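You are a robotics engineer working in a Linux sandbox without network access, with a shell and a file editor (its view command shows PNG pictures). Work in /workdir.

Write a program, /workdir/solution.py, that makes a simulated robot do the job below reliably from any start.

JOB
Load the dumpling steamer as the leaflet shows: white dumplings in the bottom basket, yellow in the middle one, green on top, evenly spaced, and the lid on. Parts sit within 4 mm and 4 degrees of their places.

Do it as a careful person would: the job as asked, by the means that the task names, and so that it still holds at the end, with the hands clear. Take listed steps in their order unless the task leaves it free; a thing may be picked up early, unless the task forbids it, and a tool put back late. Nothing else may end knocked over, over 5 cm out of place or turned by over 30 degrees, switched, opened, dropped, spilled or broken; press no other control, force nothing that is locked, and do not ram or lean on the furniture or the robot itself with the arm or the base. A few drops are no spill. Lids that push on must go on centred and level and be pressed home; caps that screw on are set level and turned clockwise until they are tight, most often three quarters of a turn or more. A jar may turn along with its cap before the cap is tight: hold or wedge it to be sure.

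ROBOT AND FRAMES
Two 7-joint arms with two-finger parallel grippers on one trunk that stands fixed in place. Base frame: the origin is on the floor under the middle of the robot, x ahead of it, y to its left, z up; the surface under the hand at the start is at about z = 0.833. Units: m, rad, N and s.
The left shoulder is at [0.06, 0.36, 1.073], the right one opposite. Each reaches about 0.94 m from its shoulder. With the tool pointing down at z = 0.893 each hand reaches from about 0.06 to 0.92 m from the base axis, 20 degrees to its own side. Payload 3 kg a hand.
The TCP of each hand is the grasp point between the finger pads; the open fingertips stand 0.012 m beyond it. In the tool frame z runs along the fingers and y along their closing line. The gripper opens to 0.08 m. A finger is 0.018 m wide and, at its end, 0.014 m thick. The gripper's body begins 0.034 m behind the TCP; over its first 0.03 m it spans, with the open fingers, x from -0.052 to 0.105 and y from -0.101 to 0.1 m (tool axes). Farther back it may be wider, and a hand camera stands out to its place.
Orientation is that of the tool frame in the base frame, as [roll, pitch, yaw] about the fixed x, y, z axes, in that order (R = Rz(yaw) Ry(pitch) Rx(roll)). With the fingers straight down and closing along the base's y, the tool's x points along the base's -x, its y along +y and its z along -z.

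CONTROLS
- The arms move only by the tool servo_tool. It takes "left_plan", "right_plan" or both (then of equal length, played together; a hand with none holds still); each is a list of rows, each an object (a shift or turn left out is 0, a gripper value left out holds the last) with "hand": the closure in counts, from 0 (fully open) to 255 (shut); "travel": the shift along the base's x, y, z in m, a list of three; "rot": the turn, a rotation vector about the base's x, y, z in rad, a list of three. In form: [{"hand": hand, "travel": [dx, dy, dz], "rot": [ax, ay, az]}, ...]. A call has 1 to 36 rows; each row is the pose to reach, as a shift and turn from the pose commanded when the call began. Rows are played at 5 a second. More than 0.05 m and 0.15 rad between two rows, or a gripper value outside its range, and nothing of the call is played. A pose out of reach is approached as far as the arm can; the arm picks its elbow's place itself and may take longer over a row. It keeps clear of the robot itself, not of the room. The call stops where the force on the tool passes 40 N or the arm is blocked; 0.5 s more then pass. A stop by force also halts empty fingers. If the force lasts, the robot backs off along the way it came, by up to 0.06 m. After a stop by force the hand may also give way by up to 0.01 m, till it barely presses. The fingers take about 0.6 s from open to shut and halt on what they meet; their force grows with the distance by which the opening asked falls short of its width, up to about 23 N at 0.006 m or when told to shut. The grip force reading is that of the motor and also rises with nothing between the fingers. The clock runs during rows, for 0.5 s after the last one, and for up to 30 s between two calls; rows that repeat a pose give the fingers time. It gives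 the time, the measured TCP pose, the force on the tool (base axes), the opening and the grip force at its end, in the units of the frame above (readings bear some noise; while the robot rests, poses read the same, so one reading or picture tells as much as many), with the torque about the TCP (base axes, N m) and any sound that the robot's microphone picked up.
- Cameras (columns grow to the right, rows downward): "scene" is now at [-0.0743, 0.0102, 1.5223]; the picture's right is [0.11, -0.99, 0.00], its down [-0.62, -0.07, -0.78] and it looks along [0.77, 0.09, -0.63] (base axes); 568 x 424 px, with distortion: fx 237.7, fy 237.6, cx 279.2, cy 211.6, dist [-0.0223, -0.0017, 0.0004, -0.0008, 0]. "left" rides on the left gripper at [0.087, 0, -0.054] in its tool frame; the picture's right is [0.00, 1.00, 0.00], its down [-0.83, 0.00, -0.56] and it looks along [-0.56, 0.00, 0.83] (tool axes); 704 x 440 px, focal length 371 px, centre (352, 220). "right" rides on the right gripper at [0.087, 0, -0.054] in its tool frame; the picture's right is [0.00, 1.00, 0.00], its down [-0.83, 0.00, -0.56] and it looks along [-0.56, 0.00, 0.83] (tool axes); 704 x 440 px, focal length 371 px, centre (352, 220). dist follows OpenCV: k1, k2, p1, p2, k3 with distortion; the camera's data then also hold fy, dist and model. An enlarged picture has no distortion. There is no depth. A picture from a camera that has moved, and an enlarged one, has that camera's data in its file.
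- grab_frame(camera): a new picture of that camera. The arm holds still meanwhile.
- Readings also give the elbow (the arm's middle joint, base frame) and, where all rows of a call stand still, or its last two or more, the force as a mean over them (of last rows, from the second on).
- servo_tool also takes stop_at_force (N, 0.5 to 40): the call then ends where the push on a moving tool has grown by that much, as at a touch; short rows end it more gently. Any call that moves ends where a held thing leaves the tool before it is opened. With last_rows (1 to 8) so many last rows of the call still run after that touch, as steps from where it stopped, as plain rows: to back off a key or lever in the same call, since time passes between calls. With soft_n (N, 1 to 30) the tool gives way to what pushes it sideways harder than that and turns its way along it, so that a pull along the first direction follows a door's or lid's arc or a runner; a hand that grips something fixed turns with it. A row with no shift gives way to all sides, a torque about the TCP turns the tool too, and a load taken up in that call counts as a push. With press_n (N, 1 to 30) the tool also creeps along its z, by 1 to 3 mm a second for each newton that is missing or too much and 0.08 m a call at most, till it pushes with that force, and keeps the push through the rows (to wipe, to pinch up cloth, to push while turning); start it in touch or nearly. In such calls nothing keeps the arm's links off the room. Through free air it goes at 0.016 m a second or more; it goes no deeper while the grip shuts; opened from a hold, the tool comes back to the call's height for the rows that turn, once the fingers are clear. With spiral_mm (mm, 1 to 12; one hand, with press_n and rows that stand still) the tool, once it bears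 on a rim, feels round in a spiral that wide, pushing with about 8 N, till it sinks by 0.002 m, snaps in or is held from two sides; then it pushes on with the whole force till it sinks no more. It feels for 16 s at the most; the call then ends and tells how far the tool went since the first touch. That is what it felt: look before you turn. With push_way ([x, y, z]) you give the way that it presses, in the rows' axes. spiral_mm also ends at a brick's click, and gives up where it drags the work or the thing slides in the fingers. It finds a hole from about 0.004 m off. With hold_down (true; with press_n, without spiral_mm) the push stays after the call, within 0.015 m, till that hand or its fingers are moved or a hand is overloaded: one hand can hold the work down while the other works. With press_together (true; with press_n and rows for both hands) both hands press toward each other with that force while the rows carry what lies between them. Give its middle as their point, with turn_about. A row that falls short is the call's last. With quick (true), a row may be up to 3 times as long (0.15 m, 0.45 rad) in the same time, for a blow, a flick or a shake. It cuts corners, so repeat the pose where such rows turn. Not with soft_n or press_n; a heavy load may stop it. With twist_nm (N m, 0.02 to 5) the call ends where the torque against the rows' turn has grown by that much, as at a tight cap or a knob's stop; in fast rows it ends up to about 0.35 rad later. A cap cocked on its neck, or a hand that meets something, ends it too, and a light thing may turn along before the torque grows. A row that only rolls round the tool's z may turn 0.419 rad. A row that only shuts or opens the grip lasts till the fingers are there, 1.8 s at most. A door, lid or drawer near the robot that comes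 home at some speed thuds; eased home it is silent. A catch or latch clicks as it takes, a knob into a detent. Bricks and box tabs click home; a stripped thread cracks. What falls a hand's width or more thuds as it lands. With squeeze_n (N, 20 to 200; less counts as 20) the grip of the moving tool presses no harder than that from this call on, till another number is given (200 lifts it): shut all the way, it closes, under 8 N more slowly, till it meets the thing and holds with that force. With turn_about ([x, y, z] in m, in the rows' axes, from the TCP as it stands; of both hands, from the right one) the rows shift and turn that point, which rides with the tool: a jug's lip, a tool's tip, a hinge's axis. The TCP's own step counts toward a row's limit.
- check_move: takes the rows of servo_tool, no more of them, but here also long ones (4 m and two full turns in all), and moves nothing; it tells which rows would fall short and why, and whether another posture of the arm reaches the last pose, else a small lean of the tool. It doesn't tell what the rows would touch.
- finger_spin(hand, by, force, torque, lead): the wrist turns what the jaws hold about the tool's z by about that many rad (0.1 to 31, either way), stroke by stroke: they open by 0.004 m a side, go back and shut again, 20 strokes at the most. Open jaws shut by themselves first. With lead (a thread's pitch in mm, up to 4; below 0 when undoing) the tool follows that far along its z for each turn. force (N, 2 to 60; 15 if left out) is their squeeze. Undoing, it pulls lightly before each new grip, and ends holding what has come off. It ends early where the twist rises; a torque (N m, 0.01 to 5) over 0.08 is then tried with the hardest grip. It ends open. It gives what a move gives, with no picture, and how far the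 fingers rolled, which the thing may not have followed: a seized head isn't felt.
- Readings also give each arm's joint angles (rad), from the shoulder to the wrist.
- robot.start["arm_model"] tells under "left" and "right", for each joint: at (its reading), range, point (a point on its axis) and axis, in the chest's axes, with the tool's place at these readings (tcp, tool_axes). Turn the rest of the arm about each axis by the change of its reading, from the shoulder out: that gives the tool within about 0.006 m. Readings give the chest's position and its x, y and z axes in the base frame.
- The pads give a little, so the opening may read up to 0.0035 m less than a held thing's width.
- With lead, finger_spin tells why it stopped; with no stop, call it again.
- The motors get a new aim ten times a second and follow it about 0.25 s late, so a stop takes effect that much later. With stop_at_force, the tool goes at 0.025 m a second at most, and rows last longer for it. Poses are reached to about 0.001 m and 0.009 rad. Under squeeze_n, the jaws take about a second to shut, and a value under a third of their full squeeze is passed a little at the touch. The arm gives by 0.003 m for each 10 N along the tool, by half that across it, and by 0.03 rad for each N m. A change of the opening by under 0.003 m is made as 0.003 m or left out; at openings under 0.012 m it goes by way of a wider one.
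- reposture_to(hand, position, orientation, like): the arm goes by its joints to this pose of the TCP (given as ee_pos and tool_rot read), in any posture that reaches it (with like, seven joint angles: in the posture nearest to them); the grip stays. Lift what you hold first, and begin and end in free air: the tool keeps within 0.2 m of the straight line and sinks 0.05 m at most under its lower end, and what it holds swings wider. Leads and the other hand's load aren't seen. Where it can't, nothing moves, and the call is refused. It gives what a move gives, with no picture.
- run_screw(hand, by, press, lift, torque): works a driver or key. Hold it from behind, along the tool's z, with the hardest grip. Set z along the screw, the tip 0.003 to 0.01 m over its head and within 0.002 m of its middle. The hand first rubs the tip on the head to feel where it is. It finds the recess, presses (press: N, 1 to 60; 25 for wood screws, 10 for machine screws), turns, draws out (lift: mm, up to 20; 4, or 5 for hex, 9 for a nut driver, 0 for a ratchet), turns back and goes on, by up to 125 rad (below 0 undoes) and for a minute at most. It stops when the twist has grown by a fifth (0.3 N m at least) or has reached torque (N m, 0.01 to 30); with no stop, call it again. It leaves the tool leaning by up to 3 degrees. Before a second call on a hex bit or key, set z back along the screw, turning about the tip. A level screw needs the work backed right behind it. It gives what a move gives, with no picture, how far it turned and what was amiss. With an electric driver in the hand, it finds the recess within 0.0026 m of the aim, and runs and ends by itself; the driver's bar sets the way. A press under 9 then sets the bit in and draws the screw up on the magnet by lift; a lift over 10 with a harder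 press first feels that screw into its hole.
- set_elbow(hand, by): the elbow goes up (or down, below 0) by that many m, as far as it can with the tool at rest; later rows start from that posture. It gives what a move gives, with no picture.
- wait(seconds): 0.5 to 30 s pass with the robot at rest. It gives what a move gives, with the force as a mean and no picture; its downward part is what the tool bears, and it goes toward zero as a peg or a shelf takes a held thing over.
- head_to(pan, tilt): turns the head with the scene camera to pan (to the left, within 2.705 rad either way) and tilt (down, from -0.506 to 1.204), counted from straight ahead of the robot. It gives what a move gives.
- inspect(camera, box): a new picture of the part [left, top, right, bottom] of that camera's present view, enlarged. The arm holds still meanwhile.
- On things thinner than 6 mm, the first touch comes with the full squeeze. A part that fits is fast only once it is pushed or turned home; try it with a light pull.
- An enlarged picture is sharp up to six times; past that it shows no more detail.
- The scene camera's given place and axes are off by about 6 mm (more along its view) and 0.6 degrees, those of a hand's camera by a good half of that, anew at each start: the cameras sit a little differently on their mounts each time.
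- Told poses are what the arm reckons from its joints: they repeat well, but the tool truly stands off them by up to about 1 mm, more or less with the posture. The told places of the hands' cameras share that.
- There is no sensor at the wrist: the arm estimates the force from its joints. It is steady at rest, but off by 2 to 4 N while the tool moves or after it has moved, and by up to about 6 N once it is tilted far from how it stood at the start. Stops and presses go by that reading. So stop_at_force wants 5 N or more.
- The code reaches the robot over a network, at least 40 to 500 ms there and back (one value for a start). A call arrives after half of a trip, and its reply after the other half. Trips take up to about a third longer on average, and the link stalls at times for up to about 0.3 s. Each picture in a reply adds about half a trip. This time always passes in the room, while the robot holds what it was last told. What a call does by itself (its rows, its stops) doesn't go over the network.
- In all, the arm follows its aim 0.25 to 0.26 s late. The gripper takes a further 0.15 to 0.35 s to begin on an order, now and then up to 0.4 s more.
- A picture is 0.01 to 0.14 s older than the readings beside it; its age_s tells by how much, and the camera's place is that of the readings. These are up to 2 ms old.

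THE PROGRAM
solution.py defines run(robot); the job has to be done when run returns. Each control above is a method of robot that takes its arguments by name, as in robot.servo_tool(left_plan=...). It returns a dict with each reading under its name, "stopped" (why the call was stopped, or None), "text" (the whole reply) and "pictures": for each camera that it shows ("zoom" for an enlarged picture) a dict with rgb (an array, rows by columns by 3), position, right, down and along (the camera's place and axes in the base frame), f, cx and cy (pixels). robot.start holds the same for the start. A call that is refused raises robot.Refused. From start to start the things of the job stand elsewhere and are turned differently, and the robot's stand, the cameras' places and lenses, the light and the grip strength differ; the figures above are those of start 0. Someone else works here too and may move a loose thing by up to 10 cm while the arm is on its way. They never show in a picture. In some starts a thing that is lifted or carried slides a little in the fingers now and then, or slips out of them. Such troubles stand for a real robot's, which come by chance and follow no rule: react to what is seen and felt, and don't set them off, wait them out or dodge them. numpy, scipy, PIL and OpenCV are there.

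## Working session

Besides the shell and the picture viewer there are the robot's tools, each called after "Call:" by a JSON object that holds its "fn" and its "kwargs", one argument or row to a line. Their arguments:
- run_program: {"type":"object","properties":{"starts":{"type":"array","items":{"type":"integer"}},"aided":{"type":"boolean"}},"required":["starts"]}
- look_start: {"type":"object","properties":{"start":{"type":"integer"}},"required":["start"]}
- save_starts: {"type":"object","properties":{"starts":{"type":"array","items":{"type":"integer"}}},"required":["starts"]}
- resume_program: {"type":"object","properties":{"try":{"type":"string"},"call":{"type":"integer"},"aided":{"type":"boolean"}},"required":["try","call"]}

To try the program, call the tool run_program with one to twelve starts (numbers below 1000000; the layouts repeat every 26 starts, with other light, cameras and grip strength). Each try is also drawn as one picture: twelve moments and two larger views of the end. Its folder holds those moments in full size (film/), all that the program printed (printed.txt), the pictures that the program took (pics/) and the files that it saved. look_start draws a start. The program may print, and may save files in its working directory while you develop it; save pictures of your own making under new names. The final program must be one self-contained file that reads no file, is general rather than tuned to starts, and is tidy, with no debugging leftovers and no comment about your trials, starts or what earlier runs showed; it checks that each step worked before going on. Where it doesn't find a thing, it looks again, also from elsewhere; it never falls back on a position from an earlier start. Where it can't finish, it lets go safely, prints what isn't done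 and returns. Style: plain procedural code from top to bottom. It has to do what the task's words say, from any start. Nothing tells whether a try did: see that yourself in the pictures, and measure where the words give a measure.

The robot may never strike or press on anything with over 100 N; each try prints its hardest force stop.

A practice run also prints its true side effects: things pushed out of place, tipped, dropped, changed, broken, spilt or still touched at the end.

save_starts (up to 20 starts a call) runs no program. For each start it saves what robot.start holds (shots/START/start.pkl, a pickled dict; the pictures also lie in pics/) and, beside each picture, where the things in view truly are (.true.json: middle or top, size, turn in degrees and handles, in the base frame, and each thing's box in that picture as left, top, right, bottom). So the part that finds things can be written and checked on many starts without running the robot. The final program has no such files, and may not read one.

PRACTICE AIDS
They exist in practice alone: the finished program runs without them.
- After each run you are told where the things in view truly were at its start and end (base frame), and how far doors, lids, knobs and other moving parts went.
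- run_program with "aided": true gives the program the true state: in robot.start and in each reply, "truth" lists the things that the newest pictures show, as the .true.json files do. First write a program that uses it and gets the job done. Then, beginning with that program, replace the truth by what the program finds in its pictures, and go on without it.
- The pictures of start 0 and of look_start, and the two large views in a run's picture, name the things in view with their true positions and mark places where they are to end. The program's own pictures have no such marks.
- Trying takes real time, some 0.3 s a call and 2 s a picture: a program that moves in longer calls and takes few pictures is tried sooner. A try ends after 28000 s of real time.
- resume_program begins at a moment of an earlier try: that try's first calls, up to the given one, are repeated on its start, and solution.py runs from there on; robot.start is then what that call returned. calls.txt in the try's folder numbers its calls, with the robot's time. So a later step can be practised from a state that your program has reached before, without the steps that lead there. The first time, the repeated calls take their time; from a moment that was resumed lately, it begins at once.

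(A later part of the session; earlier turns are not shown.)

View /tmp/m.png

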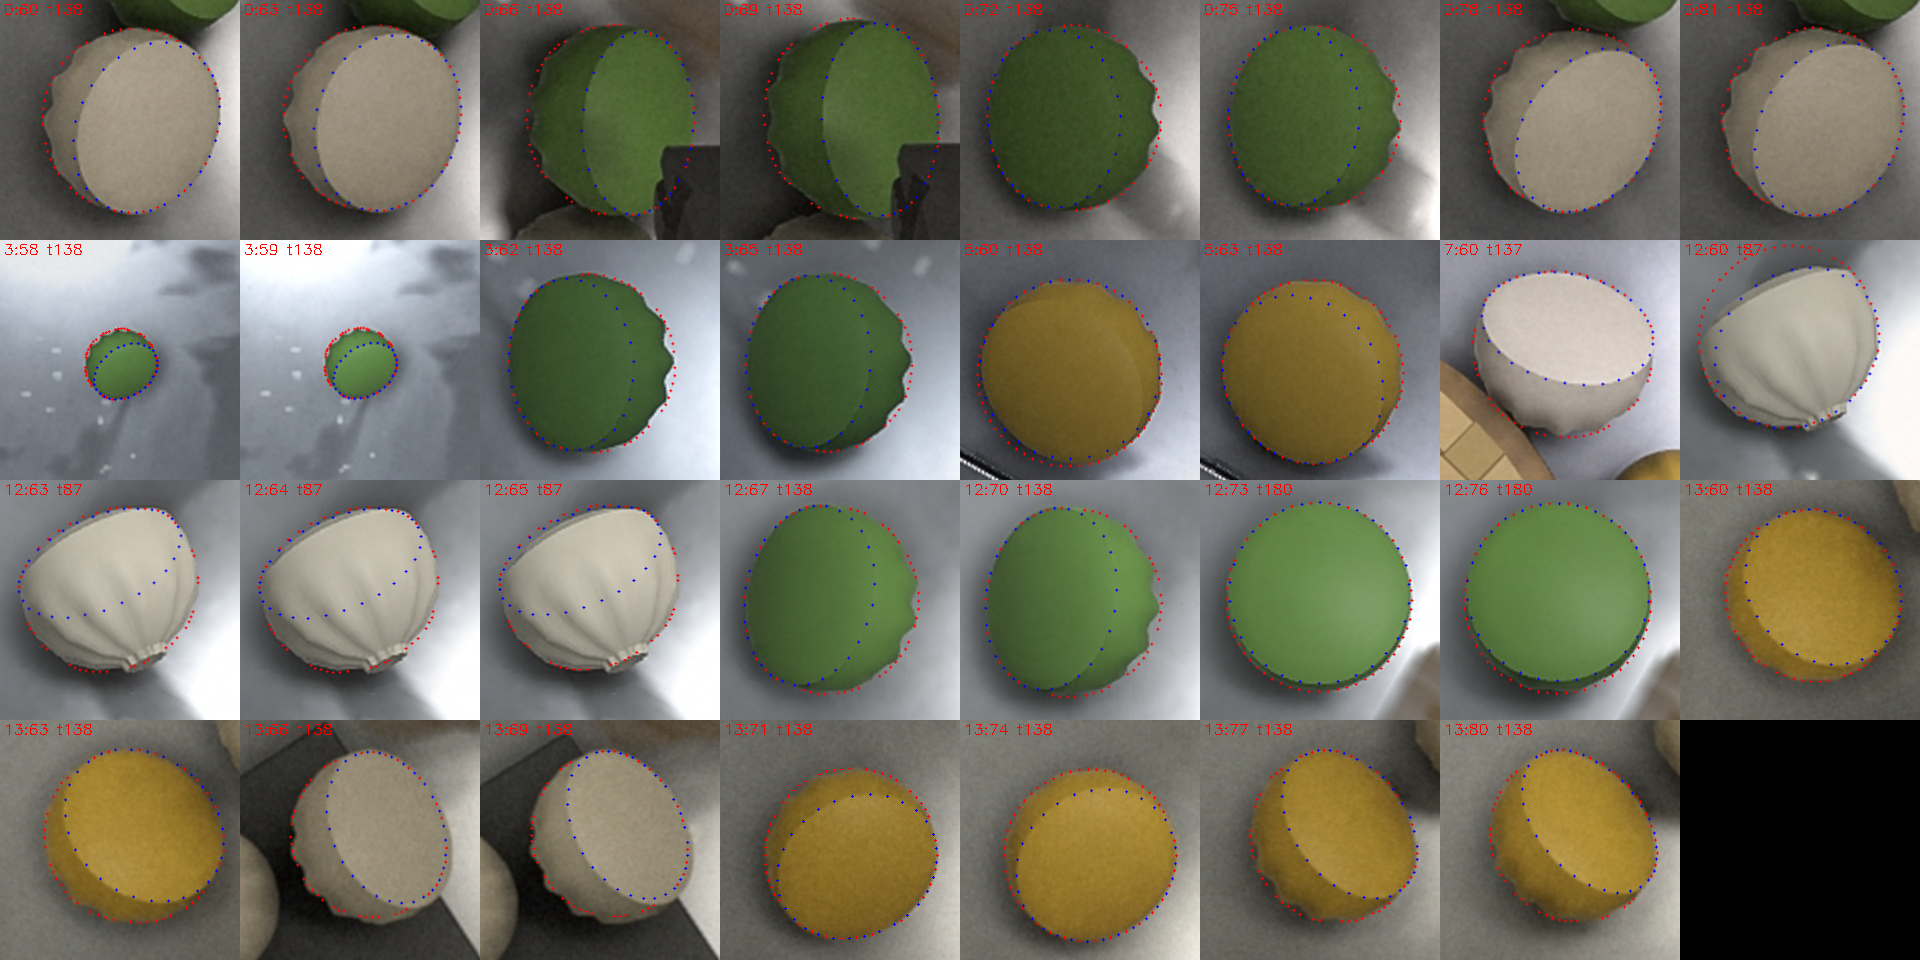

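```bash
cd /workdir && ls && ls dev && wc -l dev/src.py && sed -n 1,330p dev/src.py
```

```text
__pycache__
dev
pics
runs
scratch
shots
solution.py
start0
data.py
dres.pkl
ed.py
mk.sh
mounts.pkl
mounts2.pkl
plot.py
rec.py
score.py
see.py
src.py
src_v1.py
src_v2.py
t1.py
t10.py
t11.py
t12.py
t13.py
t14.pkl
t14.py
t15.pkl
t15.py
t16.py
t17.py
t18.py
t19.py
t2.py
t20.py
t21.py
t22.py
t23.py
t24.py
t25.py
t3.py
t4.py
t5.py
t6.py
t7.py
t8.py
t9.py
views.pkl
wrap.py
x1.py
x2.py
1101 dev/src.py
"""Loads the dumpling steamer as its leaflet shows.

On the pot go, in this order: a basket, three white dumplings, a basket, three yellow ones, a basket,
three green ones, and the lid. The hand cameras find each thing by fitting its known shape to the edges
in the picture. Each step is looked at afterwards and done again if it is not right.

A thing is a dict with its kind, centre and axis. The centre is the middle of the top rim of a pot,
basket or lid, and the middle of the widest ring (the waist) of a dumpling. Units: m, rad, N.
"""
import cv2
import numpy as np
from scipy.ndimage import gaussian_filter1d, maximum_filter
from scipy.optimize import least_squares, linear_sum_assignment
from scipy.spatial.transform import Rotation

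UP = np.array([0.0, 0.0, 1.0])
TABLE = 0.833

# The leaflet: the layers from below, and the dumplings' places, counted from the pot's handles.
COLOURS = ('white', 'yellow', 'green')
PLACE_ANGLES = np.radians([90, 210, 330])
PLACE_RADIUS = 0.034

# The parts. Outlines are lists of (radius, height over the centre).
HEIGHT = {'pot': 0.070, 'basket': 0.056, 'lid': 0.025}
RIM = {'pot': [(0.0663, 0.0), (0.0718, 0.0)],
       'basket': [(0.0664, 0.0), (0.0722, -0.0003)],
       'lid': [(0.0665, 0.0), (0.0721, -0.0028)]}
LOWER_EDGE = [(0.0722, -0.0487)]
FOOT = 0.007
FLOOR = 0.045
KNOB = 0.012
GRAIN_FOLD = {'basket': 2, 'lid': 4}
DUMPLING = [(0.0152, -0.009), (0.0182, -0.005), (0.0191, 0.0), (0.0187, 0.004), (0.0173, 0.008),
            (0.0138, 0.012), (0.0056, 0.019)]
WAIST = 0.009
BOARD_HALF = 0.095
BOARD_THICKNESS = 0.008

# The robot.
SIDE = {'left': 1, 'right': -1}
SHOULDER = {'left': np.array([0.06, 0.36, 1.073]), 'right': np.array([0.06, -0.36, 1.073])}
ARM_LENGTH = 0.713
HAND_LENGTH = 0.2073
WRIST_OFFSET = 0.088
PAD_CORNER = np.array([0.0072, 0.0105, -0.0038])
CAMERA = np.array([0.0866, 0.0, -0.0536])
CAMERA_TILT = 0.597
OPEN = {'dumpling': 0.046, 'release': 0.041, 'basket': 0.030, 'lid': 0.042}

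# The grips that the planner chooses from; a depth is how far beyond the TCP the pads meet the waist.
YAWS = np.radians(np.arange(-180, 180, 5))
TILTS = np.radians([-44, -36, -29, -24, -20, -17, -14, -11, -8, -4, 0, 4, 8, 11, 14, 17, 22, 28])
DEPTHS = np.array([0.006, 0.0075, 0.009, 0.0105])


# ---------------------------------------------------------------- geometry

def turn(vector):
    vector = np.asarray(vector, float)
    return Rotation.from_rotvec(vector.reshape(-1, 3)).as_matrix().reshape(vector.shape + (3,))


def length(vector):
    return np.linalg.norm(vector, axis=-1)


def wrap(angle, period=2 * np.pi):
    return (angle + period / 2) % period - period / 2


def spokes(angles):
    return np.stack([np.cos(angles), np.sin(angles), 0 * angles], -1)


def circle(count):
    return spokes(np.linspace(0, 2 * np.pi, count, endpoint=False))


def leaning(axis):
    """The rotation that takes the vertical to axis by the shortest way."""
    hinge = np.cross(UP, axis)
    size = length(hinge)[..., None] + 1e-9
    return turn(hinge / size * np.arctan2(size, axis[..., 2:]))


def tool(yaw, tilt=0.0):
    """Fingers down, the camera looking towards yaw; a positive tilt points the fingers that way too."""
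    return turn(np.multiply.outer(yaw, UP)) @ turn(np.multiply.outer(np.pi - tilt, [0, 1, 0]))


def apart(a, b):
    return length((a - b)[..., :2])


# ---------------------------------------------------------------- pictures

def make_view(picture, mount):
    """A picture with its camera's corrected place and the slopes of its brightness and colour."""
    axes = np.column_stack([picture['right'], picture['down'], picture['along']])
    rgb = picture['rgb'].astype(np.float32)
    smooth = cv2.GaussianBlur(rgb, (0, 0), 0.8)
    log = np.log(smooth + 12)
    neutral = (smooth.max(-1) < 245) & (smooth.min(-1) > 70) & (np.ptp(log, axis=-1) < 0.3)
    detail = smooth @ np.float32([[0.58, 2, 1], [0.58, 0, -2], [0.58, -2, 1]])
    detail[..., 1:] = cv2.GaussianBlur(detail[..., 1:], (0, 0), 0.8)
    detail -= 0.7 * cv2.GaussianBlur(detail, (0, 0), 3.5)
    level = 8 * (cv2.GaussianBlur(rgb.mean(-1), (0, 0), 10)[..., None] + 12)
    return {'eye': picture['position'] + axes @ mount[:3], 'axes': axes @ turn(mount[3:]), 'f': picture['f'],
            'middle': np.array([picture['cx'], picture['cy']]) - 0.5, 'rgb': rgb,
            'log': log - np.median(log[neutral] if neutral.any() else log[-1], 0),
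            'du': cv2.Sobel(detail, cv2.CV_32F, 1, 0) / level, 'dv': cv2.Sobel(detail, cv2.CV_32F, 0, 1) / level}


def project(view, points):
    local = (points - view['eye']) @ view['axes']
    return view['middle'] + view['f'] * local[..., :2] / np.maximum(local[..., 2:], 1e-3)


def on_plane(view, pixels, point, normal=UP):
    flat = (pixels - view['middle']) / view['f']
    ray = np.concatenate([flat, np.ones_like(flat[..., :1])], -1) @ view['axes'].T
    return view['eye'] + ray * (((point - view['eye']) @ normal) / (ray @ normal))[..., None]


def sample(image, pixels):
    pixels = pixels.astype(np.float32)
    return cv2.remap(image, pixels[..., 0], pixels[..., 1], cv2.INTER_LINEAR, borderMode=cv2.BORDER_REPLICATE)


def in_picture(view, pixels, margin=2):
    return np.all((pixels > margin) & (pixels < np.array(view['rgb'].shape[1::-1]) - 1 - margin), -1)


def level_grid(centre, half, step):
    ticks = np.arange(-round(half / step), round(half / step) + 1) * step
    return centre + np.stack(np.meshgrid(ticks, ticks, [0.0], indexing='ij'), -1)[:, :, 0]


def edge_directions(view, grid, faint=0.03):
    """The edge direction at each point of a level grid, as exp(2i angle), fading where the edge is faint."""
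    pixels = project(view, grid)
    flat = cv2.GaussianBlur(sample(view['log'], pixels), (0, 0), 0.7)
    slope = (cv2.Sobel(flat, cv2.CV_32F, 0, 1) + 1j * cv2.Sobel(flat, cv2.CV_32F, 1, 0)) / 8
    return (slope ** 2).sum(-1) / ((abs(slope) ** 2).sum(-1) + faint ** 2) * in_picture(view, pixels)


def edge_strength(view, points, tangents):
    pixels = project(view, points)
    along = project(view, points + 1e-4 * tangents) - pixels
    along /= length(along)[..., None] + 1e-12
    slope = sample(view['du'], pixels) * along[..., 1:] - sample(view['dv'], pixels) * along[..., :1]
    return length(slope) * in_picture(view, pixels)


def peaks(grid, score, least, spacing):
    chosen = (score == maximum_filter(score, spacing)) & (score > least)
    return grid[chosen][np.argsort(-score[chosen])]


def colour_of(view, points):
    r, g, b = np.median(sample(view['log'], project(view, points).reshape(1, -1, 2))[0], 0)
    if r - g < -0.1 and g - b > 0.25:
        return 'green'
    if (g - b) - 1.3 * (r - g) > 0.29 and g > -0.6:
        return 'yellow'
    if r - b > 0.3:
        return 'bamboo'
    return 'white' if g > 0.25 or (g > -0.35 and r - b > 0.05) else 'grey'


def find_mount(view, position, rotation, opening):
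    """How the camera is shifted and rolled on its mount, from the seams between pads and fingers; or None."""
    run = np.linspace(0.0015, 0.013, 14)[:, None]
    seams = PAD_CORNER + [0, opening / 2, 0] + np.array([run * [0, 0, 1], run * [-1, 0, 0]])
    seams = position + np.concatenate([seams, seams * [1, -1, 1]]) @ rotation.T
    local = (seams - view['eye']) @ view['axes']
    along = project(view, seams[:, -1]) - project(view, seams[:, 0])
    outward = along[:, ::-1] * [1, -1] / length(along)[:, None]
    outward = np.repeat(outward * np.sign(outward[:, :1] * local[:, :1, 0]), len(run), 0)
    mount = np.zeros(6)
    for spacing, count, blur in ((0.0012, 14, 3.0), (0.0004, 5, 1.5), (0.0001, 5, 1.0)):
        ticks = np.arange(-count, count + 1) * spacing
        rolls = [0] if count > 5 else np.arange(-3, 4) * spacing * 8
        trials = mount + np.stack(np.meshgrid(ticks, ticks, ticks, [0], [0], rolls), -1).reshape(-1, 6)
        moved = (local.reshape(-1, 3) - trials[:, None, :3]) @ turn(trials[:, 3:])
        pixels = view['middle'] + view['f'] * moved[..., :2] / moved[..., 2:]
        grey = cv2.GaussianBlur(view['rgb'].mean(-1) / 255, (0, 0), blur)
        step = sample(grey, pixels + blur * outward) - sample(grey, pixels - blur * outward)
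        contrast = np.sqrt(step.clip(0).reshape(len(trials), 4, -1).mean(-1)).mean(-1)
        mount = trials[contrast.argmax()]
    return mount if contrast.max() > 0.3 else None


# ---------------------------------------------------------------- pot, baskets, lid and board in a picture

def fit_ring(view, kind, centre, slack, held=False):
    """Fits a rim to the edges near it. slack: how far (x, y, z, lean about x, lean about y) may be off."""
    start = pose = np.r_[centre, 0.0, 0.0]
    groups = [RIM[kind], LOWER_EDGE] if held and kind == 'basket' else [RIM[kind]]
    for width in (0.004, 0.0025, 0.0015):
        frame = turn(np.r_[pose[3:], 0])
        out, axis = circle(120) @ frame.T, frame[:, 2]
        shifts = np.linspace(-width, width, 61)
        seen = []
        for group in groups:
            edges = [pose[:3] + height * axis + out[:, None] * (radius + shifts)[:, None] for radius, height in group]
            power = np.mean([np.sqrt(edge_strength(view, edge, np.cross(axis, out)[:, None])) for edge in edges], 0)
            best = power.argmax(1)
            good = (best > 0) & (best < len(shifts) - 1) & (power.max(1) > 0.11)
            if group is LOWER_EDGE:
                good &= out @ (view['eye'] - pose[:3]) > 0.078
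            seen.append([project(view, edge[good, best[good]]) for edge in edges])
        if len(seen[0][0]) < 15:
            return {'kind': kind, 'centre': centre, 'axis': UP, 'support': 0.0}

        def misses(trial):
            axis = turn(np.r_[trial[3:], 0])[:, 2]
            gaps = []
            for group, pixels in zip(groups, seen):
                middles = [trial[:3] + height * axis for _, height in group]
                gaps.append(np.mean([length(on_plane(view, p, m, axis) - m) - radius
                                     for p, m, (radius, _) in zip(pixels, middles, group)], 0))
            gaps = np.concatenate(gaps) / 0.0005
            return np.r_[gaps / np.sqrt(1 + gaps ** 2), (trial - start) / slack]
        fit = least_squares(misses, pose, x_scale=0.001, max_nfev=30)
        pose = fit.x
    return {'kind': kind, 'centre': pose[:3], 'axis': turn(np.r_[pose[3:], 0])[:, 2],
            'support': np.sum(abs(fit.fun[:-5]) < 0.77) / 120}


def find_grain(view, kind, centre):
    """The direction of a basket's slats or a lid's weave, and how plain it is."""
    basket = kind == 'basket'
    grid = level_grid(centre - basket * FLOOR * UP, 0.06, 0.0006)
    radius = apart(grid, centre)
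    through = apart(on_plane(view, project(view, grid), centre), centre)
    seen = (radius < 0.054) & (through < 0.06) & (basket | (radius > 0.025))
    edges = edge_directions(view, grid, 0.02)[seen]
    votes = -edges if basket else edges ** 2
    angles = np.angle(votes.sum()) / GRAIN_FOLD[kind] + np.linspace(-0.1, 0.1, 51)
    weights = (-edges * np.exp(-2j * angles[25])).real
    rows = ((grid[seen] - centre) @ spokes(angles + np.pi / 2).T / 0.0002 + 300).astype(int)
    sharpness = [np.sum(gaussian_filter1d(np.bincount(row, weights - weights.sum() / (len(weights) + 1), 600), 2.5) ** 2)
                 for row in rows.T]
    return angles[np.argmax(sharpness)], abs(votes.sum()) / (abs(votes).sum() + 50)


def kind_of_ring(view, centre):
    """Tells the steel pot from bamboo by its colour, and a basket from the lid by its slats."""
    if colour_of(view, centre + 0.055 * circle(40)) in ('white', 'grey'):
        return 'pot'
    return 'basket' if find_grain(view, 'basket', centre)[1] > 0.36 else 'lid'


def find_rings(view, kind, centre, half, lean=1e-4):
    """All rims at about the height of centre and within half of it, the plainest first."""
    step = 0.0015
    grid = level_grid(centre, half + 0.075, step)
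    edges = edge_directions(view, grid)
    spot = level_grid(np.zeros(3), 0.075, step) @ [1, 1j, 0]
    band = np.exp(2j * np.angle(spot)) * (abs(abs(spot) - 0.069) < 0.0045)
    score = sum(cv2.filter2D(part(edges), -1, part(band), borderType=cv2.BORDER_CONSTANT)
                for part in (np.real, np.imag)) / abs(band).sum()
    rings = []
    for guess in peaks(grid, score * (abs(grid - centre).max(-1) < half), 0.3, 15)[:8]:
        ring = fit_ring(view, kind, guess, [0.02, 0.02, 0.005, lean, lean])
        if ring['support'] > 0.4 and abs(ring['centre'][2] - centre[2]) < 0.009:
            rings.append({**ring, 'grain': find_grain(view, kind, ring['centre'])[0] if kind in GRAIN_FOLD else None})
    return sorted(rings, key=lambda ring: -ring['support'])


def find_handles(view, pot):
    """The direction of the pot's handles."""
    corners = np.array([(0.073, 0.0203), (0.087, 0.0185), (0.0915, 0.013), (0.0915, -0.013), (0.087, -0.0185),
                        (0.073, -0.0203)]) @ [1, 1j]
    along = np.repeat(np.diff(corners)[::2], 10)
    wire = np.repeat(corners[::2], 10) + along * np.tile(np.linspace(0, 1, 10), 3)
    wire = wire + 1j * along / abs(along) * np.linspace(-0.003, 0.003, 7)[:, None]
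    angles = np.radians(np.arange(-90, 270, 0.25))
    points, tangents = [np.exp(1j * angles)[:, None] * flat.ravel() for flat in (wire, along + 0 * wire)]
    power = edge_strength(view, pot['centre'] + np.dstack([points.real, points.imag, 0 * points.real - 0.019]),
                          np.dstack([tangents.real, tangents.imag, 0 * tangents.real]) / abs(tangents)[..., None])
    score = (power / (power + 0.04)).mean(1).reshape(2, -1).sum(0)
    return angles[score.argmax()]


def find_board(view, near):
    """The dark square board within 0.15 m of a point, as its centre and direction; or None."""
    step = 0.0025
    grid = level_grid(np.r_[near[:2], TABLE + BOARD_THICKNESS], 0.3, step)
    pixels = project(view, grid)
    dark = -sample(view['log'], pixels)[..., 1].clip(-0.6, -0.1) * in_picture(view, pixels)
    spot = level_grid(np.zeros(3), 0.15, step) @ [1, 1j, 0]
    best, board = 0.22, None
    for angle in np.radians(np.arange(0, 90, 2)):
        local = spot * np.exp(-1j * angle)
        inside = BOARD_HALF - np.maximum(abs(local.real), abs(local.imag))
        rim = np.sign(inside) * (abs(inside) < 0.008)
        score = cv2.filter2D(dark, -1, rim / (rim > 0).sum(), borderType=cv2.BORDER_CONSTANT)
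        score *= apart(grid, near) < 0.15
        if score.max() > best:
            best, board = score.max(), {'centre': grid.reshape(-1, 3)[score.argmax()], 'angle': angle}
    return board


# ---------------------------------------------------------------- dumplings in a picture

def fit_outline(views, centre, axis, slack):
    """Fits a dumpling's outline to the edges in one or more views; gives its centre and the share that fits."""
    normals = circle(60)[:, :2]
    body = np.concatenate([radius * circle(60) + height * UP for radius, height in DUMPLING]) @ leaning(axis).T
    start = centre
    for width in (0.004, 0.002, 0.0012):
        seen = []
        for view in views:
            scale = view['f'] / ((centre - view['eye']) @ view['axes'][:, 2])
            outline = body[(project(view, centre + body) @ normals.T).argmax(0)]
            shifts = np.linspace(-1, 1, 41) * max(width * scale, 2)
            pixels = project(view, centre + outline)[:, None] + normals[:, None] * shifts[:, None]
            slope = sample(view['du'], pixels) * normals[:, None, :1] + sample(view['dv'], pixels) * normals[:, None, 1:]
            power = length(slope) * in_picture(view, pixels)
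            best = power.argmax(1)
            good = (best > 0) & (best < len(shifts) - 1) & (power.max(1) > 0.012)
            seen.append((view, outline[good], pixels[good, best[good]], normals[good] / scale))

        def misses(trial):
            gaps = np.concatenate([((project(view, trial + outline) - pixels) * normal).sum(1)
                                   for view, outline, pixels, normal in seen]) / 0.0006
            return np.r_[gaps / np.sqrt(1 + gaps ** 2), (trial - start) / slack]
```

```bash
cd /workdir && sed -n 330,720p dev/src.py
```

```text
            return np.r_[gaps / np.sqrt(1 + gaps ** 2), (trial - start) / slack]
        fit = least_squares(misses, centre, x_scale=0.001, max_nfev=30)
        centre = fit.x
    return centre, np.sum(abs(fit.fun[:-3]) < 0.75) / (60 * len(views))


def find_crown(view, middle):
    """The axis round which the picture looks most like a flat crown with pleats that run away from it."""
    best = (view['eye'] - middle) / length(view['eye'] - middle)
    for spacing, half in ((0.06, 1.32), (0.015, 0.06)):
        leans = level_grid(np.zeros(3), half, spacing).reshape(-1, 3)
        axes = turn(leans[length(leans) < 1.35])[:, :, 2] @ leaning(best).T
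        out = circle(36) @ leaning(axes).transpose(0, 2, 1)
        round_about, downhill = np.cross(axes[:, None], out), out - 0.6 * axes[:, None]

        def edges(radius, height, tangents):
            power = edge_strength(view, middle + radius * out + height * axes[:, None], tangents)
            return (power / (power + 0.02)).mean(1)
        score = np.maximum(edges(0.005, 0.0162, round_about), edges(0.0055, 0.0156, round_about))
        score -= (edges(0.0025, 0.0165, round_about) + edges(0.0025, 0.0165, out)) / 2
        for radius, height in ((0.008, 0.013), (0.0105, 0.0115)):
            score += (edges(radius, height, downhill) - edges(radius, height, round_about)) / 2
        best = axes[score.argmax()]
    return best, score.max()


def measure_dumpling(view, dumpling, height_slack=0.006):
    """Adds the axis to a dumpling that is seen from near, and fits its centre anew."""
    centre, axis = dumpling['centre'], UP
    for _ in range(2):
        middle = centre + 0.0025 * axis
        axis, crown = find_crown(view, middle)
        axis = UP if axis[2] > np.cos(0.16) else axis
        centre, support = fit_outline([view], middle - 0.0025 * axis, axis, [0.01, 0.01, height_slack])
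    dumpling.update(centre=centre, axis=axis, support=support, crown=crown, view=view)


def find_dumplings(view, centre, half, height_slack=0.006, least=0.5):
    """All dumplings whose waist is at about the height of centre and within half of it."""
    step = 0.0015 if half > 0.2 else 0.001
    grid = level_grid(centre + 0.003 * UP, half + 0.03, step)
    edges = edge_directions(view, grid)
    edges = cv2.GaussianBlur(np.dstack([edges.real, edges.imag]), (0, 0), 0.0007 / step)
    away = (grid - view['eye']) @ [1, 1j, 0] / (view['eye'][2] - centre[2])
    long, wide = np.hypot(0.0185, 0.0135 * abs(away)) / step, 0.0185 / step
    away /= abs(away) + 1e-9
    index = np.tensordot([1, 1j], np.indices(away.shape), 1)
    score = 0
    for cos, sin, _ in circle(24):
        spot = index + away * (long * cos + 1j * wide * sin)
        normal = away * (cos / long + 1j * sin / wide)
        score += (sample(edges, np.dstack([spot.imag, spot.real])) @ [1, 1j] * (abs(normal) / normal) ** 2).real / 24
    dumplings = []
    for guess in peaks(grid, score * in_picture(view, project(view, grid), 12), least, int(0.03 / step)):
        colour = colour_of(view, guess + level_grid(np.zeros(3), 0.008, 0.002) @ view['axes'].T)
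        if colour != 'bamboo':
            waist, support = fit_outline([view], guess - 0.003 * UP, UP, [0.01, 0.01, height_slack])
            if support > {'white': 0.5, 'grey': 0.7}.get(colour, 0.4):
                dumplings.append({'kind': colour.replace('grey', 'white'), 'centre': waist, 'axis': UP, 'support': support})
    return dumplings


# ---------------------------------------------------------------- reach and clearance

def pose(job, hand):
    readings = job['readings']
    return np.array(readings[hand + '_ee_pos']), Rotation.from_euler('xyz', readings[hand + '_tool_rot']).as_matrix()


def wrist(hand, position, rotation):
    """The place of the wrist joint, from the shoulder."""
    fingers = rotation[..., 2]
    behind = position - HAND_LENGTH * fingers - SHOULDER[hand]
    across = behind - (behind * fingers).sum(-1, keepdims=True) * fingers
    return behind - WRIST_OFFSET * across / length(across)[..., None]


def bearing(hand, position):
    return np.angle((position - SHOULDER[hand]) @ [1, 1j, 0])


def wrist_turn(hand, position, rotation):
    """How far the last joint is from the middle of its range."""
    yaw = np.arctan2(-rotation[..., 0, 1], rotation[..., 1, 1])
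    return wrap(yaw - bearing(hand, position) + SIDE[hand] * np.pi / 4)


def reach_to_spare(hand, position, rotation):
    spare = ARM_LENGTH - length(wrist(hand, position, rotation))
    return np.where(abs(wrist_turn(hand, position, rotation)) < 2.55, spare, -1.0)


def pull_in(hand, position, rotation):
    """The position, drawn level towards the shoulder as far as it is out of reach."""
    for _ in range(4):
        excess = (length(wrist(hand, position, rotation)) - ARM_LENGTH).clip(0)
        position = position - excess[..., None] * spokes(bearing(hand, position))
    return position


def hand_points(opening):
    """Points of the hand in the tool frame, each with a radius round it."""
    points = [(x, side * (opening / 2 + np.interp(z, [-0.022, -0.004], [0.026, 0.0145])), z, 0)
              for side in (-1, 1) for z in (0.012, 0.004, -0.004, -0.01, -0.016, -0.022, -0.028, -0.034)
              for x in np.array([-1, 0, 1]) * np.interp(z, [-0.022, 0.004, 0.012], [0.0105, 0.009, 0.008])]
    points += [(x, side * (opening / 2 + y), 0.012, 0) for side in (-1, 1) for x in (-0.008, 0.008) for y in (0, 0.005, 0.01)]
    points += [(x, y, -0.034, 0) for x in (-0.022, 0.022) for y in np.linspace(-0.104, 0.104, 31)]
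    points += [(x, y, z, 0) for x in (-0.033, 0.033) for y in np.linspace(-0.104, 0.104, 11) for z in (-0.05, -0.1)]
    points += [(x, y, -0.044, 0) for x in np.linspace(-0.052, -0.028, 5) for y in (-0.017, 0.017)]
    points += [(x, y, np.interp(x, [0.071, 0.096, 0.109], [-0.0635, -0.049, -0.07]), 0)
               for x in np.r_[np.linspace(0.04, 0.096, 10), 0.103, 0.109] for y in (-0.0125, 0.0125)]
    points += [(0, 0, z, 0.055) for z in (-0.14, -0.18, -0.22)]
    return np.array(points)


def obstacles(job, skip):
    """What stands on the table, as upright tubes: x, y, inner radius, outer radius, top."""
    tubes = []
    for thing in job['things'] + job['inside'] + job['stack'][-1:]:
        x, y, z = thing['centre']
        if thing is skip:
            continue
        if thing['kind'] in COLOURS:
            tubes.append((x, y, -1, 0.019, z + 0.019))
        elif thing['kind'] == 'lid':
            tubes += [(x, y, -1, 0.073, z), (x, y, -1, 0.012, z + 0.018)]
        else:
            tubes += [(x, y, 0.066, 0.073, z), (x, y, -1, 0.07, z - FLOOR - 0.002)]
    for pot in job['stack'][:1]:
        tubes += [(*(pot['centre'] + side * 0.075 * spokes(job['handles']))[:2], -1, 0.025, TABLE + 0.055)
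                  for side in (-1, 1)]
    return tubes


def inside_board(job, points):
    """How far points lie within the board's outline; below zero outside it."""
    if job['board'] is None:
        return np.full(points.shape[:-1], -1.0)
    local = (points - job['board']['centre']) @ turn(job['board']['angle'] * UP)
    return BOARD_HALF - abs(local[..., :2]).max(-1)


def clearance(job, hand, positions, rotations, opening, target=None):
    """The least distance from hand, forearm and load to anything but the target, for each of many poses.

    With a target, the hand also keeps out of the unknown space behind it and behind the pot.
    """
    local = np.vstack([hand_points(opening)] + job['load'])
    joint = SHOULDER[hand] + wrist(hand, positions, rotations)
    forearm = joint[:, None] - np.array([0, 0.08, 0.16, 0.24])[:, None] * spokes(bearing(hand, joint))[:, None]
    points = np.concatenate([positions[:, None] + local[:, :3] @ rotations.transpose(0, 2, 1), forearm], 1)
    points, radii = points.astype(np.float32), np.r_[local[:, 3], [0.07] * 4].astype(np.float32)
    bottoms = points[..., 2] - radii
    lowest = bottoms.min(0)
    low = lowest < TABLE + 0.05
    above_board = np.maximum(bottoms[:, low] - TABLE - BOARD_THICKNESS + 0.003, -inside_board(job, points[:, low]) - 0.002)
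    least = np.minimum(bottoms.min(1) - TABLE + 0.003, above_board.min(1, initial=1))
    for x, y, inner, outer, top in obstacles(job, target):
        low = lowest < top + 0.03
        if low.any() and apart(positions, np.array([x, y, 0])).min() < (0.22 if top < TABLE + 0.08 else 0.6):
            radius = np.hypot(points[:, low, 0] - x, points[:, low, 1] - y)
            beside = np.maximum(radius - outer, inner - radius) - radii[low]
            least = np.minimum(least, np.maximum(beside, bottoms[:, low] - top).min(1))
    if target is not None:
        back = max([target['centre'][0] + 0.085] + [pot['centre'][0] + 0.17 for pot in job['stack'][:1]])
        least = np.minimum(least, back - (points[..., 0] + radii).max(1))
    return least


def merit(job, hand, positions, rotations, opening, target, room):
    """How good poses are: their clearance up to room, and some reach to spare; -inf where they can't be used."""
    spare = reach_to_spare(hand, positions, rotations)
    usable = spare > 0
    free = np.full(spare.shape, -1.0)
    for rise in (0.0, 0.02, 0.045):
        if usable.any():
            raised = pull_in(hand, positions[usable] + rise * UP, rotations[usable])
            gap = clearance(job, hand, raised, rotations[usable], opening, target)
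            free[usable] = gap if rise == 0 else np.minimum(gap, free[usable])
            usable &= (free > 0.0008) & (spare < 0.02)
    twist = abs(wrist_turn(hand, positions, rotations) - SIDE[hand] * np.pi / 4)
    return np.where(free > 0.0008, free.clip(0, room) - room + 0.15 * (spare.clip(0, 0.02) - 0.02) - 0.0001 * twist, -np.inf)


# ---------------------------------------------------------------- moving

def leg(hand, start, end, step):
    """Poses from start to end, all within reach, with the last joint turning the way that its range allows."""
    (p0, r0), (p1, r1) = start, end
    swing = wrist_turn(hand, p1, r1) + bearing(hand, p1) - wrist_turn(hand, p0, r0) - bearing(hand, p0)
    rest = Rotation.from_matrix(turn(-swing * UP) @ r1 @ r0.T).as_rotvec()
    for count in range(int(max(length(p1 - p0) / step, np.hypot(swing, length(rest)) / 0.11)) + 1, 500):
        shares = np.arange(1, count + 1)[:, None] / count
        rotations = turn(shares * swing * UP) @ turn(shares * rest) @ r0
        positions = pull_in(hand, p0 + shares * (p1 - p0), rotations)
        if length(np.diff(positions, axis=0, prepend=[p0])).max() < 0.048:
            break
    return positions, rotations


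def holding(job, hand):
    """Whether the fingers bear on something; a faint reading is taken again at rest."""
    if job['readings'][hand + '_finger_force'] < 0.6:
        job['readings'] = job['robot'].wait(seconds=0.5)
    return job['readings'][hand + '_opening'] > 0.0025 and job['readings'][hand + '_finger_force'] > 0.45


def move(job, hand, position, rotation, step=0.03, **options):
    """One straight move, taken up again where a false alarm about the load cut it short. True if it got there."""
    for _ in range(8):
        here, facing = pose(job, hand)
        positions, rotations = leg(hand, (here, facing), (position, rotation), step)
        rows = [{'travel': (p - here).tolist(), 'rot': Rotation.from_matrix(r @ facing.T).as_rotvec().tolist()}
                for p, r in zip(positions[:26], rotations)]
        job['readings'] = job['robot'].servo_tool(**{hand + '_plan': rows}, **options)
        stopped = job['readings']['stopped']
        if job['load'] and not holding(job, hand):
            return False
        if ('held thing' not in stopped) if stopped else len(rows) == len(positions):
            break
    here, facing = pose(job, hand)
    return length(here - positions[-1]) < 0.005 and length(Rotation.from_matrix(facing @ rotation.T).as_rotvec()) < 0.05


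def travel(job, hand, position, rotation):
    """Up, across at the lowest height that clears everything, and down. The other hand makes way first."""
    for other in job['busy'] - {hand}:
        park(job, other)
    job['busy'] = {hand}
    start = pose(job, hand)
    for height in np.arange(max(start[0][2], position[2]), max(start[0][2], position[2], 1.24) + 0.01, 0.015):
        rise, across = [(pull_in(hand, np.r_[p[:2], height], r), r) for p, r in (start, (position, rotation))]
        if clearance(job, hand, *leg(hand, rise, across, 0.015), job['readings'][hand + '_opening']).min() > 0.018:
            break
    step = 0.02 if job['load'] else 0.04
    corners = [corner for corner, end in ((rise, start[0]), (across, position)) if height > end[2] + 0.003]
    return all(move(job, hand, *stop, step) for stop in corners + [(position, rotation)])


def park(job, hand):
    job['busy'] = {hand}
    travel(job, hand, np.array([0.44, SIDE[hand] * 0.6, 1.17]), tool(0.0))
    job['busy'] = set()


def lower(job, hand, position, rotation):
    """Goes level to above a pose and feels its way down to it; gives the height that it stopped short by."""
    if move(job, hand, np.r_[position[:2], min(pose(job, hand)[0][2], position[2] + 0.05)], rotation, 0.01):
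        for _ in range(3):
            before = pose(job, hand)[0][2]
            move(job, hand, position, rotation, 0.005, stop_at_force=6)
            height = pose(job, hand)[0][2]
            if height - position[2] < 0.004 or before - height < 0.0015:
                break
    return pose(job, hand)[0][2] - position[2]


def lift(job, hand, height):
    here, facing = pose(job, hand)
    return move(job, hand, here + height * UP, facing, 0.01)


def set_opening(job, hand, width):
    job['readings'] = job['robot'].servo_tool(**{hand + '_plan': [{'hand': 255 * (1 - width / 0.08)}]})
    return job['readings'][hand + '_opening']


def let_go(job, hand, width):
    set_opening(job, hand, width)
    job['load'] = []
    lift(job, hand, 0.05)


def put_back(job, hand, origin, width):
    """Sets the load down where it was taken from, unless it is lost."""
    if holding(job, hand) and travel(job, hand, origin[0] + 0.045 * UP, origin[1]):
        lower(job, hand, origin[0] - 0.001 * UP, origin[1])
    let_go(job, hand, width)


# ---------------------------------------------------------------- looking

def look(job, hand):
    """A view from a hand camera. Its told place is off by a fixed shift, which shows against the tool's pose."""
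    picture, camera = job['robot'].grab_frame(camera=hand)['pictures'][hand], job['cameras'][hand]
    here, facing = pose(job, hand)
    camera['shifts'].append(picture['position'] - here - facing @ CAMERA)
    return make_view({**picture, 'position': picture['position'] - np.median(camera['shifts'], 0)}, camera['mount'])


def calibrate(job, hand):
    """Finds how a camera sits on its mount by looking at the fingers."""
    for _ in range(3):
        mount = find_mount(look(job, hand), *pose(job, hand), job['readings'][hand + '_opening'])
        if mount is not None:
            job['cameras'][hand]['mount'] = mount
            return True
        here, facing = pose(job, hand)
        move(job, hand, here + 0.02 * UP, turn(0.4 * UP) @ facing)
    return False


def level_camera(job, hand):
    """Finds how a camera is tipped: things seen from one place, at two turns of the hand, have to coincide."""
    mount, step = job['cameras'][hand]['mount'], 0.0004
    for thing in sorted(job['things'], key=lambda thing: apart(thing['centre'], SHOULDER[hand]))[:3]:
        point, maps, levers = thing['centre'], [], []
        for aside in (-1.5, 1.5):
            rotation = tool(bearing(hand, point) + SIDE[hand] * (aside - np.pi / 4), -CAMERA_TILT)
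            travel(job, hand, point + 0.33 * UP - rotation @ CAMERA, rotation)
            view, (here, facing) = look(job, hand), pose(job, hand)
            maps.append(abs(edge_directions(view, level_grid(point, 0.09, step))).astype(np.float32))
            levers.append(np.cross(view['axes'].T[:2], point - here)[:, :2].T)
        match = cv2.matchTemplate(maps[0], maps[1][25:-25, 25:-25], cv2.TM_CCOEFF_NORMED)
        shift = (np.array(np.unravel_index(match.argmax(), match.shape)) - 25) * step
        if match.max() > 0.6 and length(shift) < 0.009:
            tip = np.r_[np.linalg.lstsq(levers[1] - levers[0], shift, rcond=0.1)[0], 0]
            mount += np.r_[np.cross(tip, view['axes'].T @ facing @ CAMERA), tip]
            return


def look_at(job, hand, centre, distance, slant=0.15, attempt=0):
    """A near view of a point, as little off the vertical as asked; each further attempt from another side."""
    yaws, tilts = np.meshgrid(YAWS[::2], np.linspace(-0.7, 0.3, 11))
    rotations = tool(yaws.ravel(), tilts.ravel())
    sights = rotations @ [-np.sin(0.43), 0, np.cos(0.43)]
    positions = centre - distance * sights - rotations @ CAMERA
    aside = wrist_turn(hand, positions, rotations) - SIDE[hand] * (0.8, -0.8, 2.2, -2.2)[attempt % 4]
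    score = merit(job, hand, positions, rotations, 0.08, {'centre': centre}, 0.025)
    score -= 0.02 * abs(np.arccos(-sights[:, 2]) - slant) + (0.008 if attempt else 0.002) * abs(aside)
    best = score.argmax()
    if np.isfinite(score[best]):
        travel(job, hand, positions[best], rotations[best])
    return look(job, hand)


def behind_stack(job, view, point):
    for top in job['stack'][-1:]:
        rise = min(1, (top['centre'][2] - point[2]) / (view['eye'][2] - point[2]))
        return apart(point + np.linspace(0, rise, 30)[:, None] * (view['eye'] - point), top['centre']).min() < 0.08
    return False


def overlaps(thing, other):
    return apart(thing['centre'], other['centre']) < sum(0.012 if t['kind'] in COLOURS else 0.06 for t in (thing, other))


def notice(job, view, kinds):
    """Brings the list of loose things up to date with what a view shows of those kinds."""
    middle = on_plane(view, view['middle'], TABLE * UP) * [1, 1, 0]
    half = min(0.38, view['eye'][2] - TABLE)
    found = find_dumplings(view, middle + (TABLE + WAIST + 0.005) * UP, half) if 'white' in kinds else []
    found += [ring for kind in HEIGHT if kind in kinds
              for ring in find_rings(view, kind, middle + (TABLE + HEIGHT[kind]) * UP, half)
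              if ring['support'] > 0.45 and kind_of_ring(view, ring['centre']) == kind]
    found = [thing for thing in found if not behind_stack(job, view, thing['centre'])
             and not any(overlaps(thing, other) and other['support'] > thing['support'] for other in found)
             and all(apart(thing['centre'], spot) > 0.012 for spot in job['mistakes'])]
    for thing in job['things']:
        pixel = project(view, thing['centre'])
        margin = view['f'] * (0.03 if thing['kind'] in COLOURS else 0.085) / length(thing['centre'] - view['eye'])
        plain = (in_picture(view, pixel, margin) and pixel[1] + margin < 330 and thing['kind'] in kinds
                 and abs(thing['centre'] - middle)[:2].max() < half and not behind_stack(job, view, thing['centre']))
        if not plain and not any(overlaps(thing, new) for new in found):
            found.append(thing)
    job['things'] = found


def loose(job, kind):
    return [thing for thing in job['things'] if thing['kind'] == kind]


def nearest(things, point, within):
    things = [thing for thing in things if apart(thing['centre'], point) < within]
    return min(things, key=lambda thing: apart(thing['centre'], point), default=None)


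def survey(job, kind, wanted):
    """Looks over the table, from one place after another, till it knows of as many things of a kind as wanted."""
    middle = job['stack'][0]['centre'][1] if job['stack'] else 0.0
    hands = ('left', 'right') if kind in ('pot', 'basket') else ('right', 'left')
    for x, aside, yaw in ((0.6, 0.2, 0.0), (0.5, 0.03, 0.0), (0.66, 0.36, 0.5), (0.6, 0.33, -0.5)):
        for hand in hands:
            travel(job, hand, np.array([x, middle + SIDE[hand] * aside, 1.17]), tool(-SIDE[hand] * yaw))
            view = look(job, hand)
            notice(job, view, COLOURS + ('basket', 'lid') + ('pot',) * (not job['stack']))
            dumplings = [thing['centre'] for thing in job['things'] if thing['kind'] in COLOURS]
            if hand == 'right' and dumplings:
                job['board'] = find_board(view, np.median(dumplings, 0)) or job['board']
            if len(loose(job, kind)) >= wanted:
                return True
```

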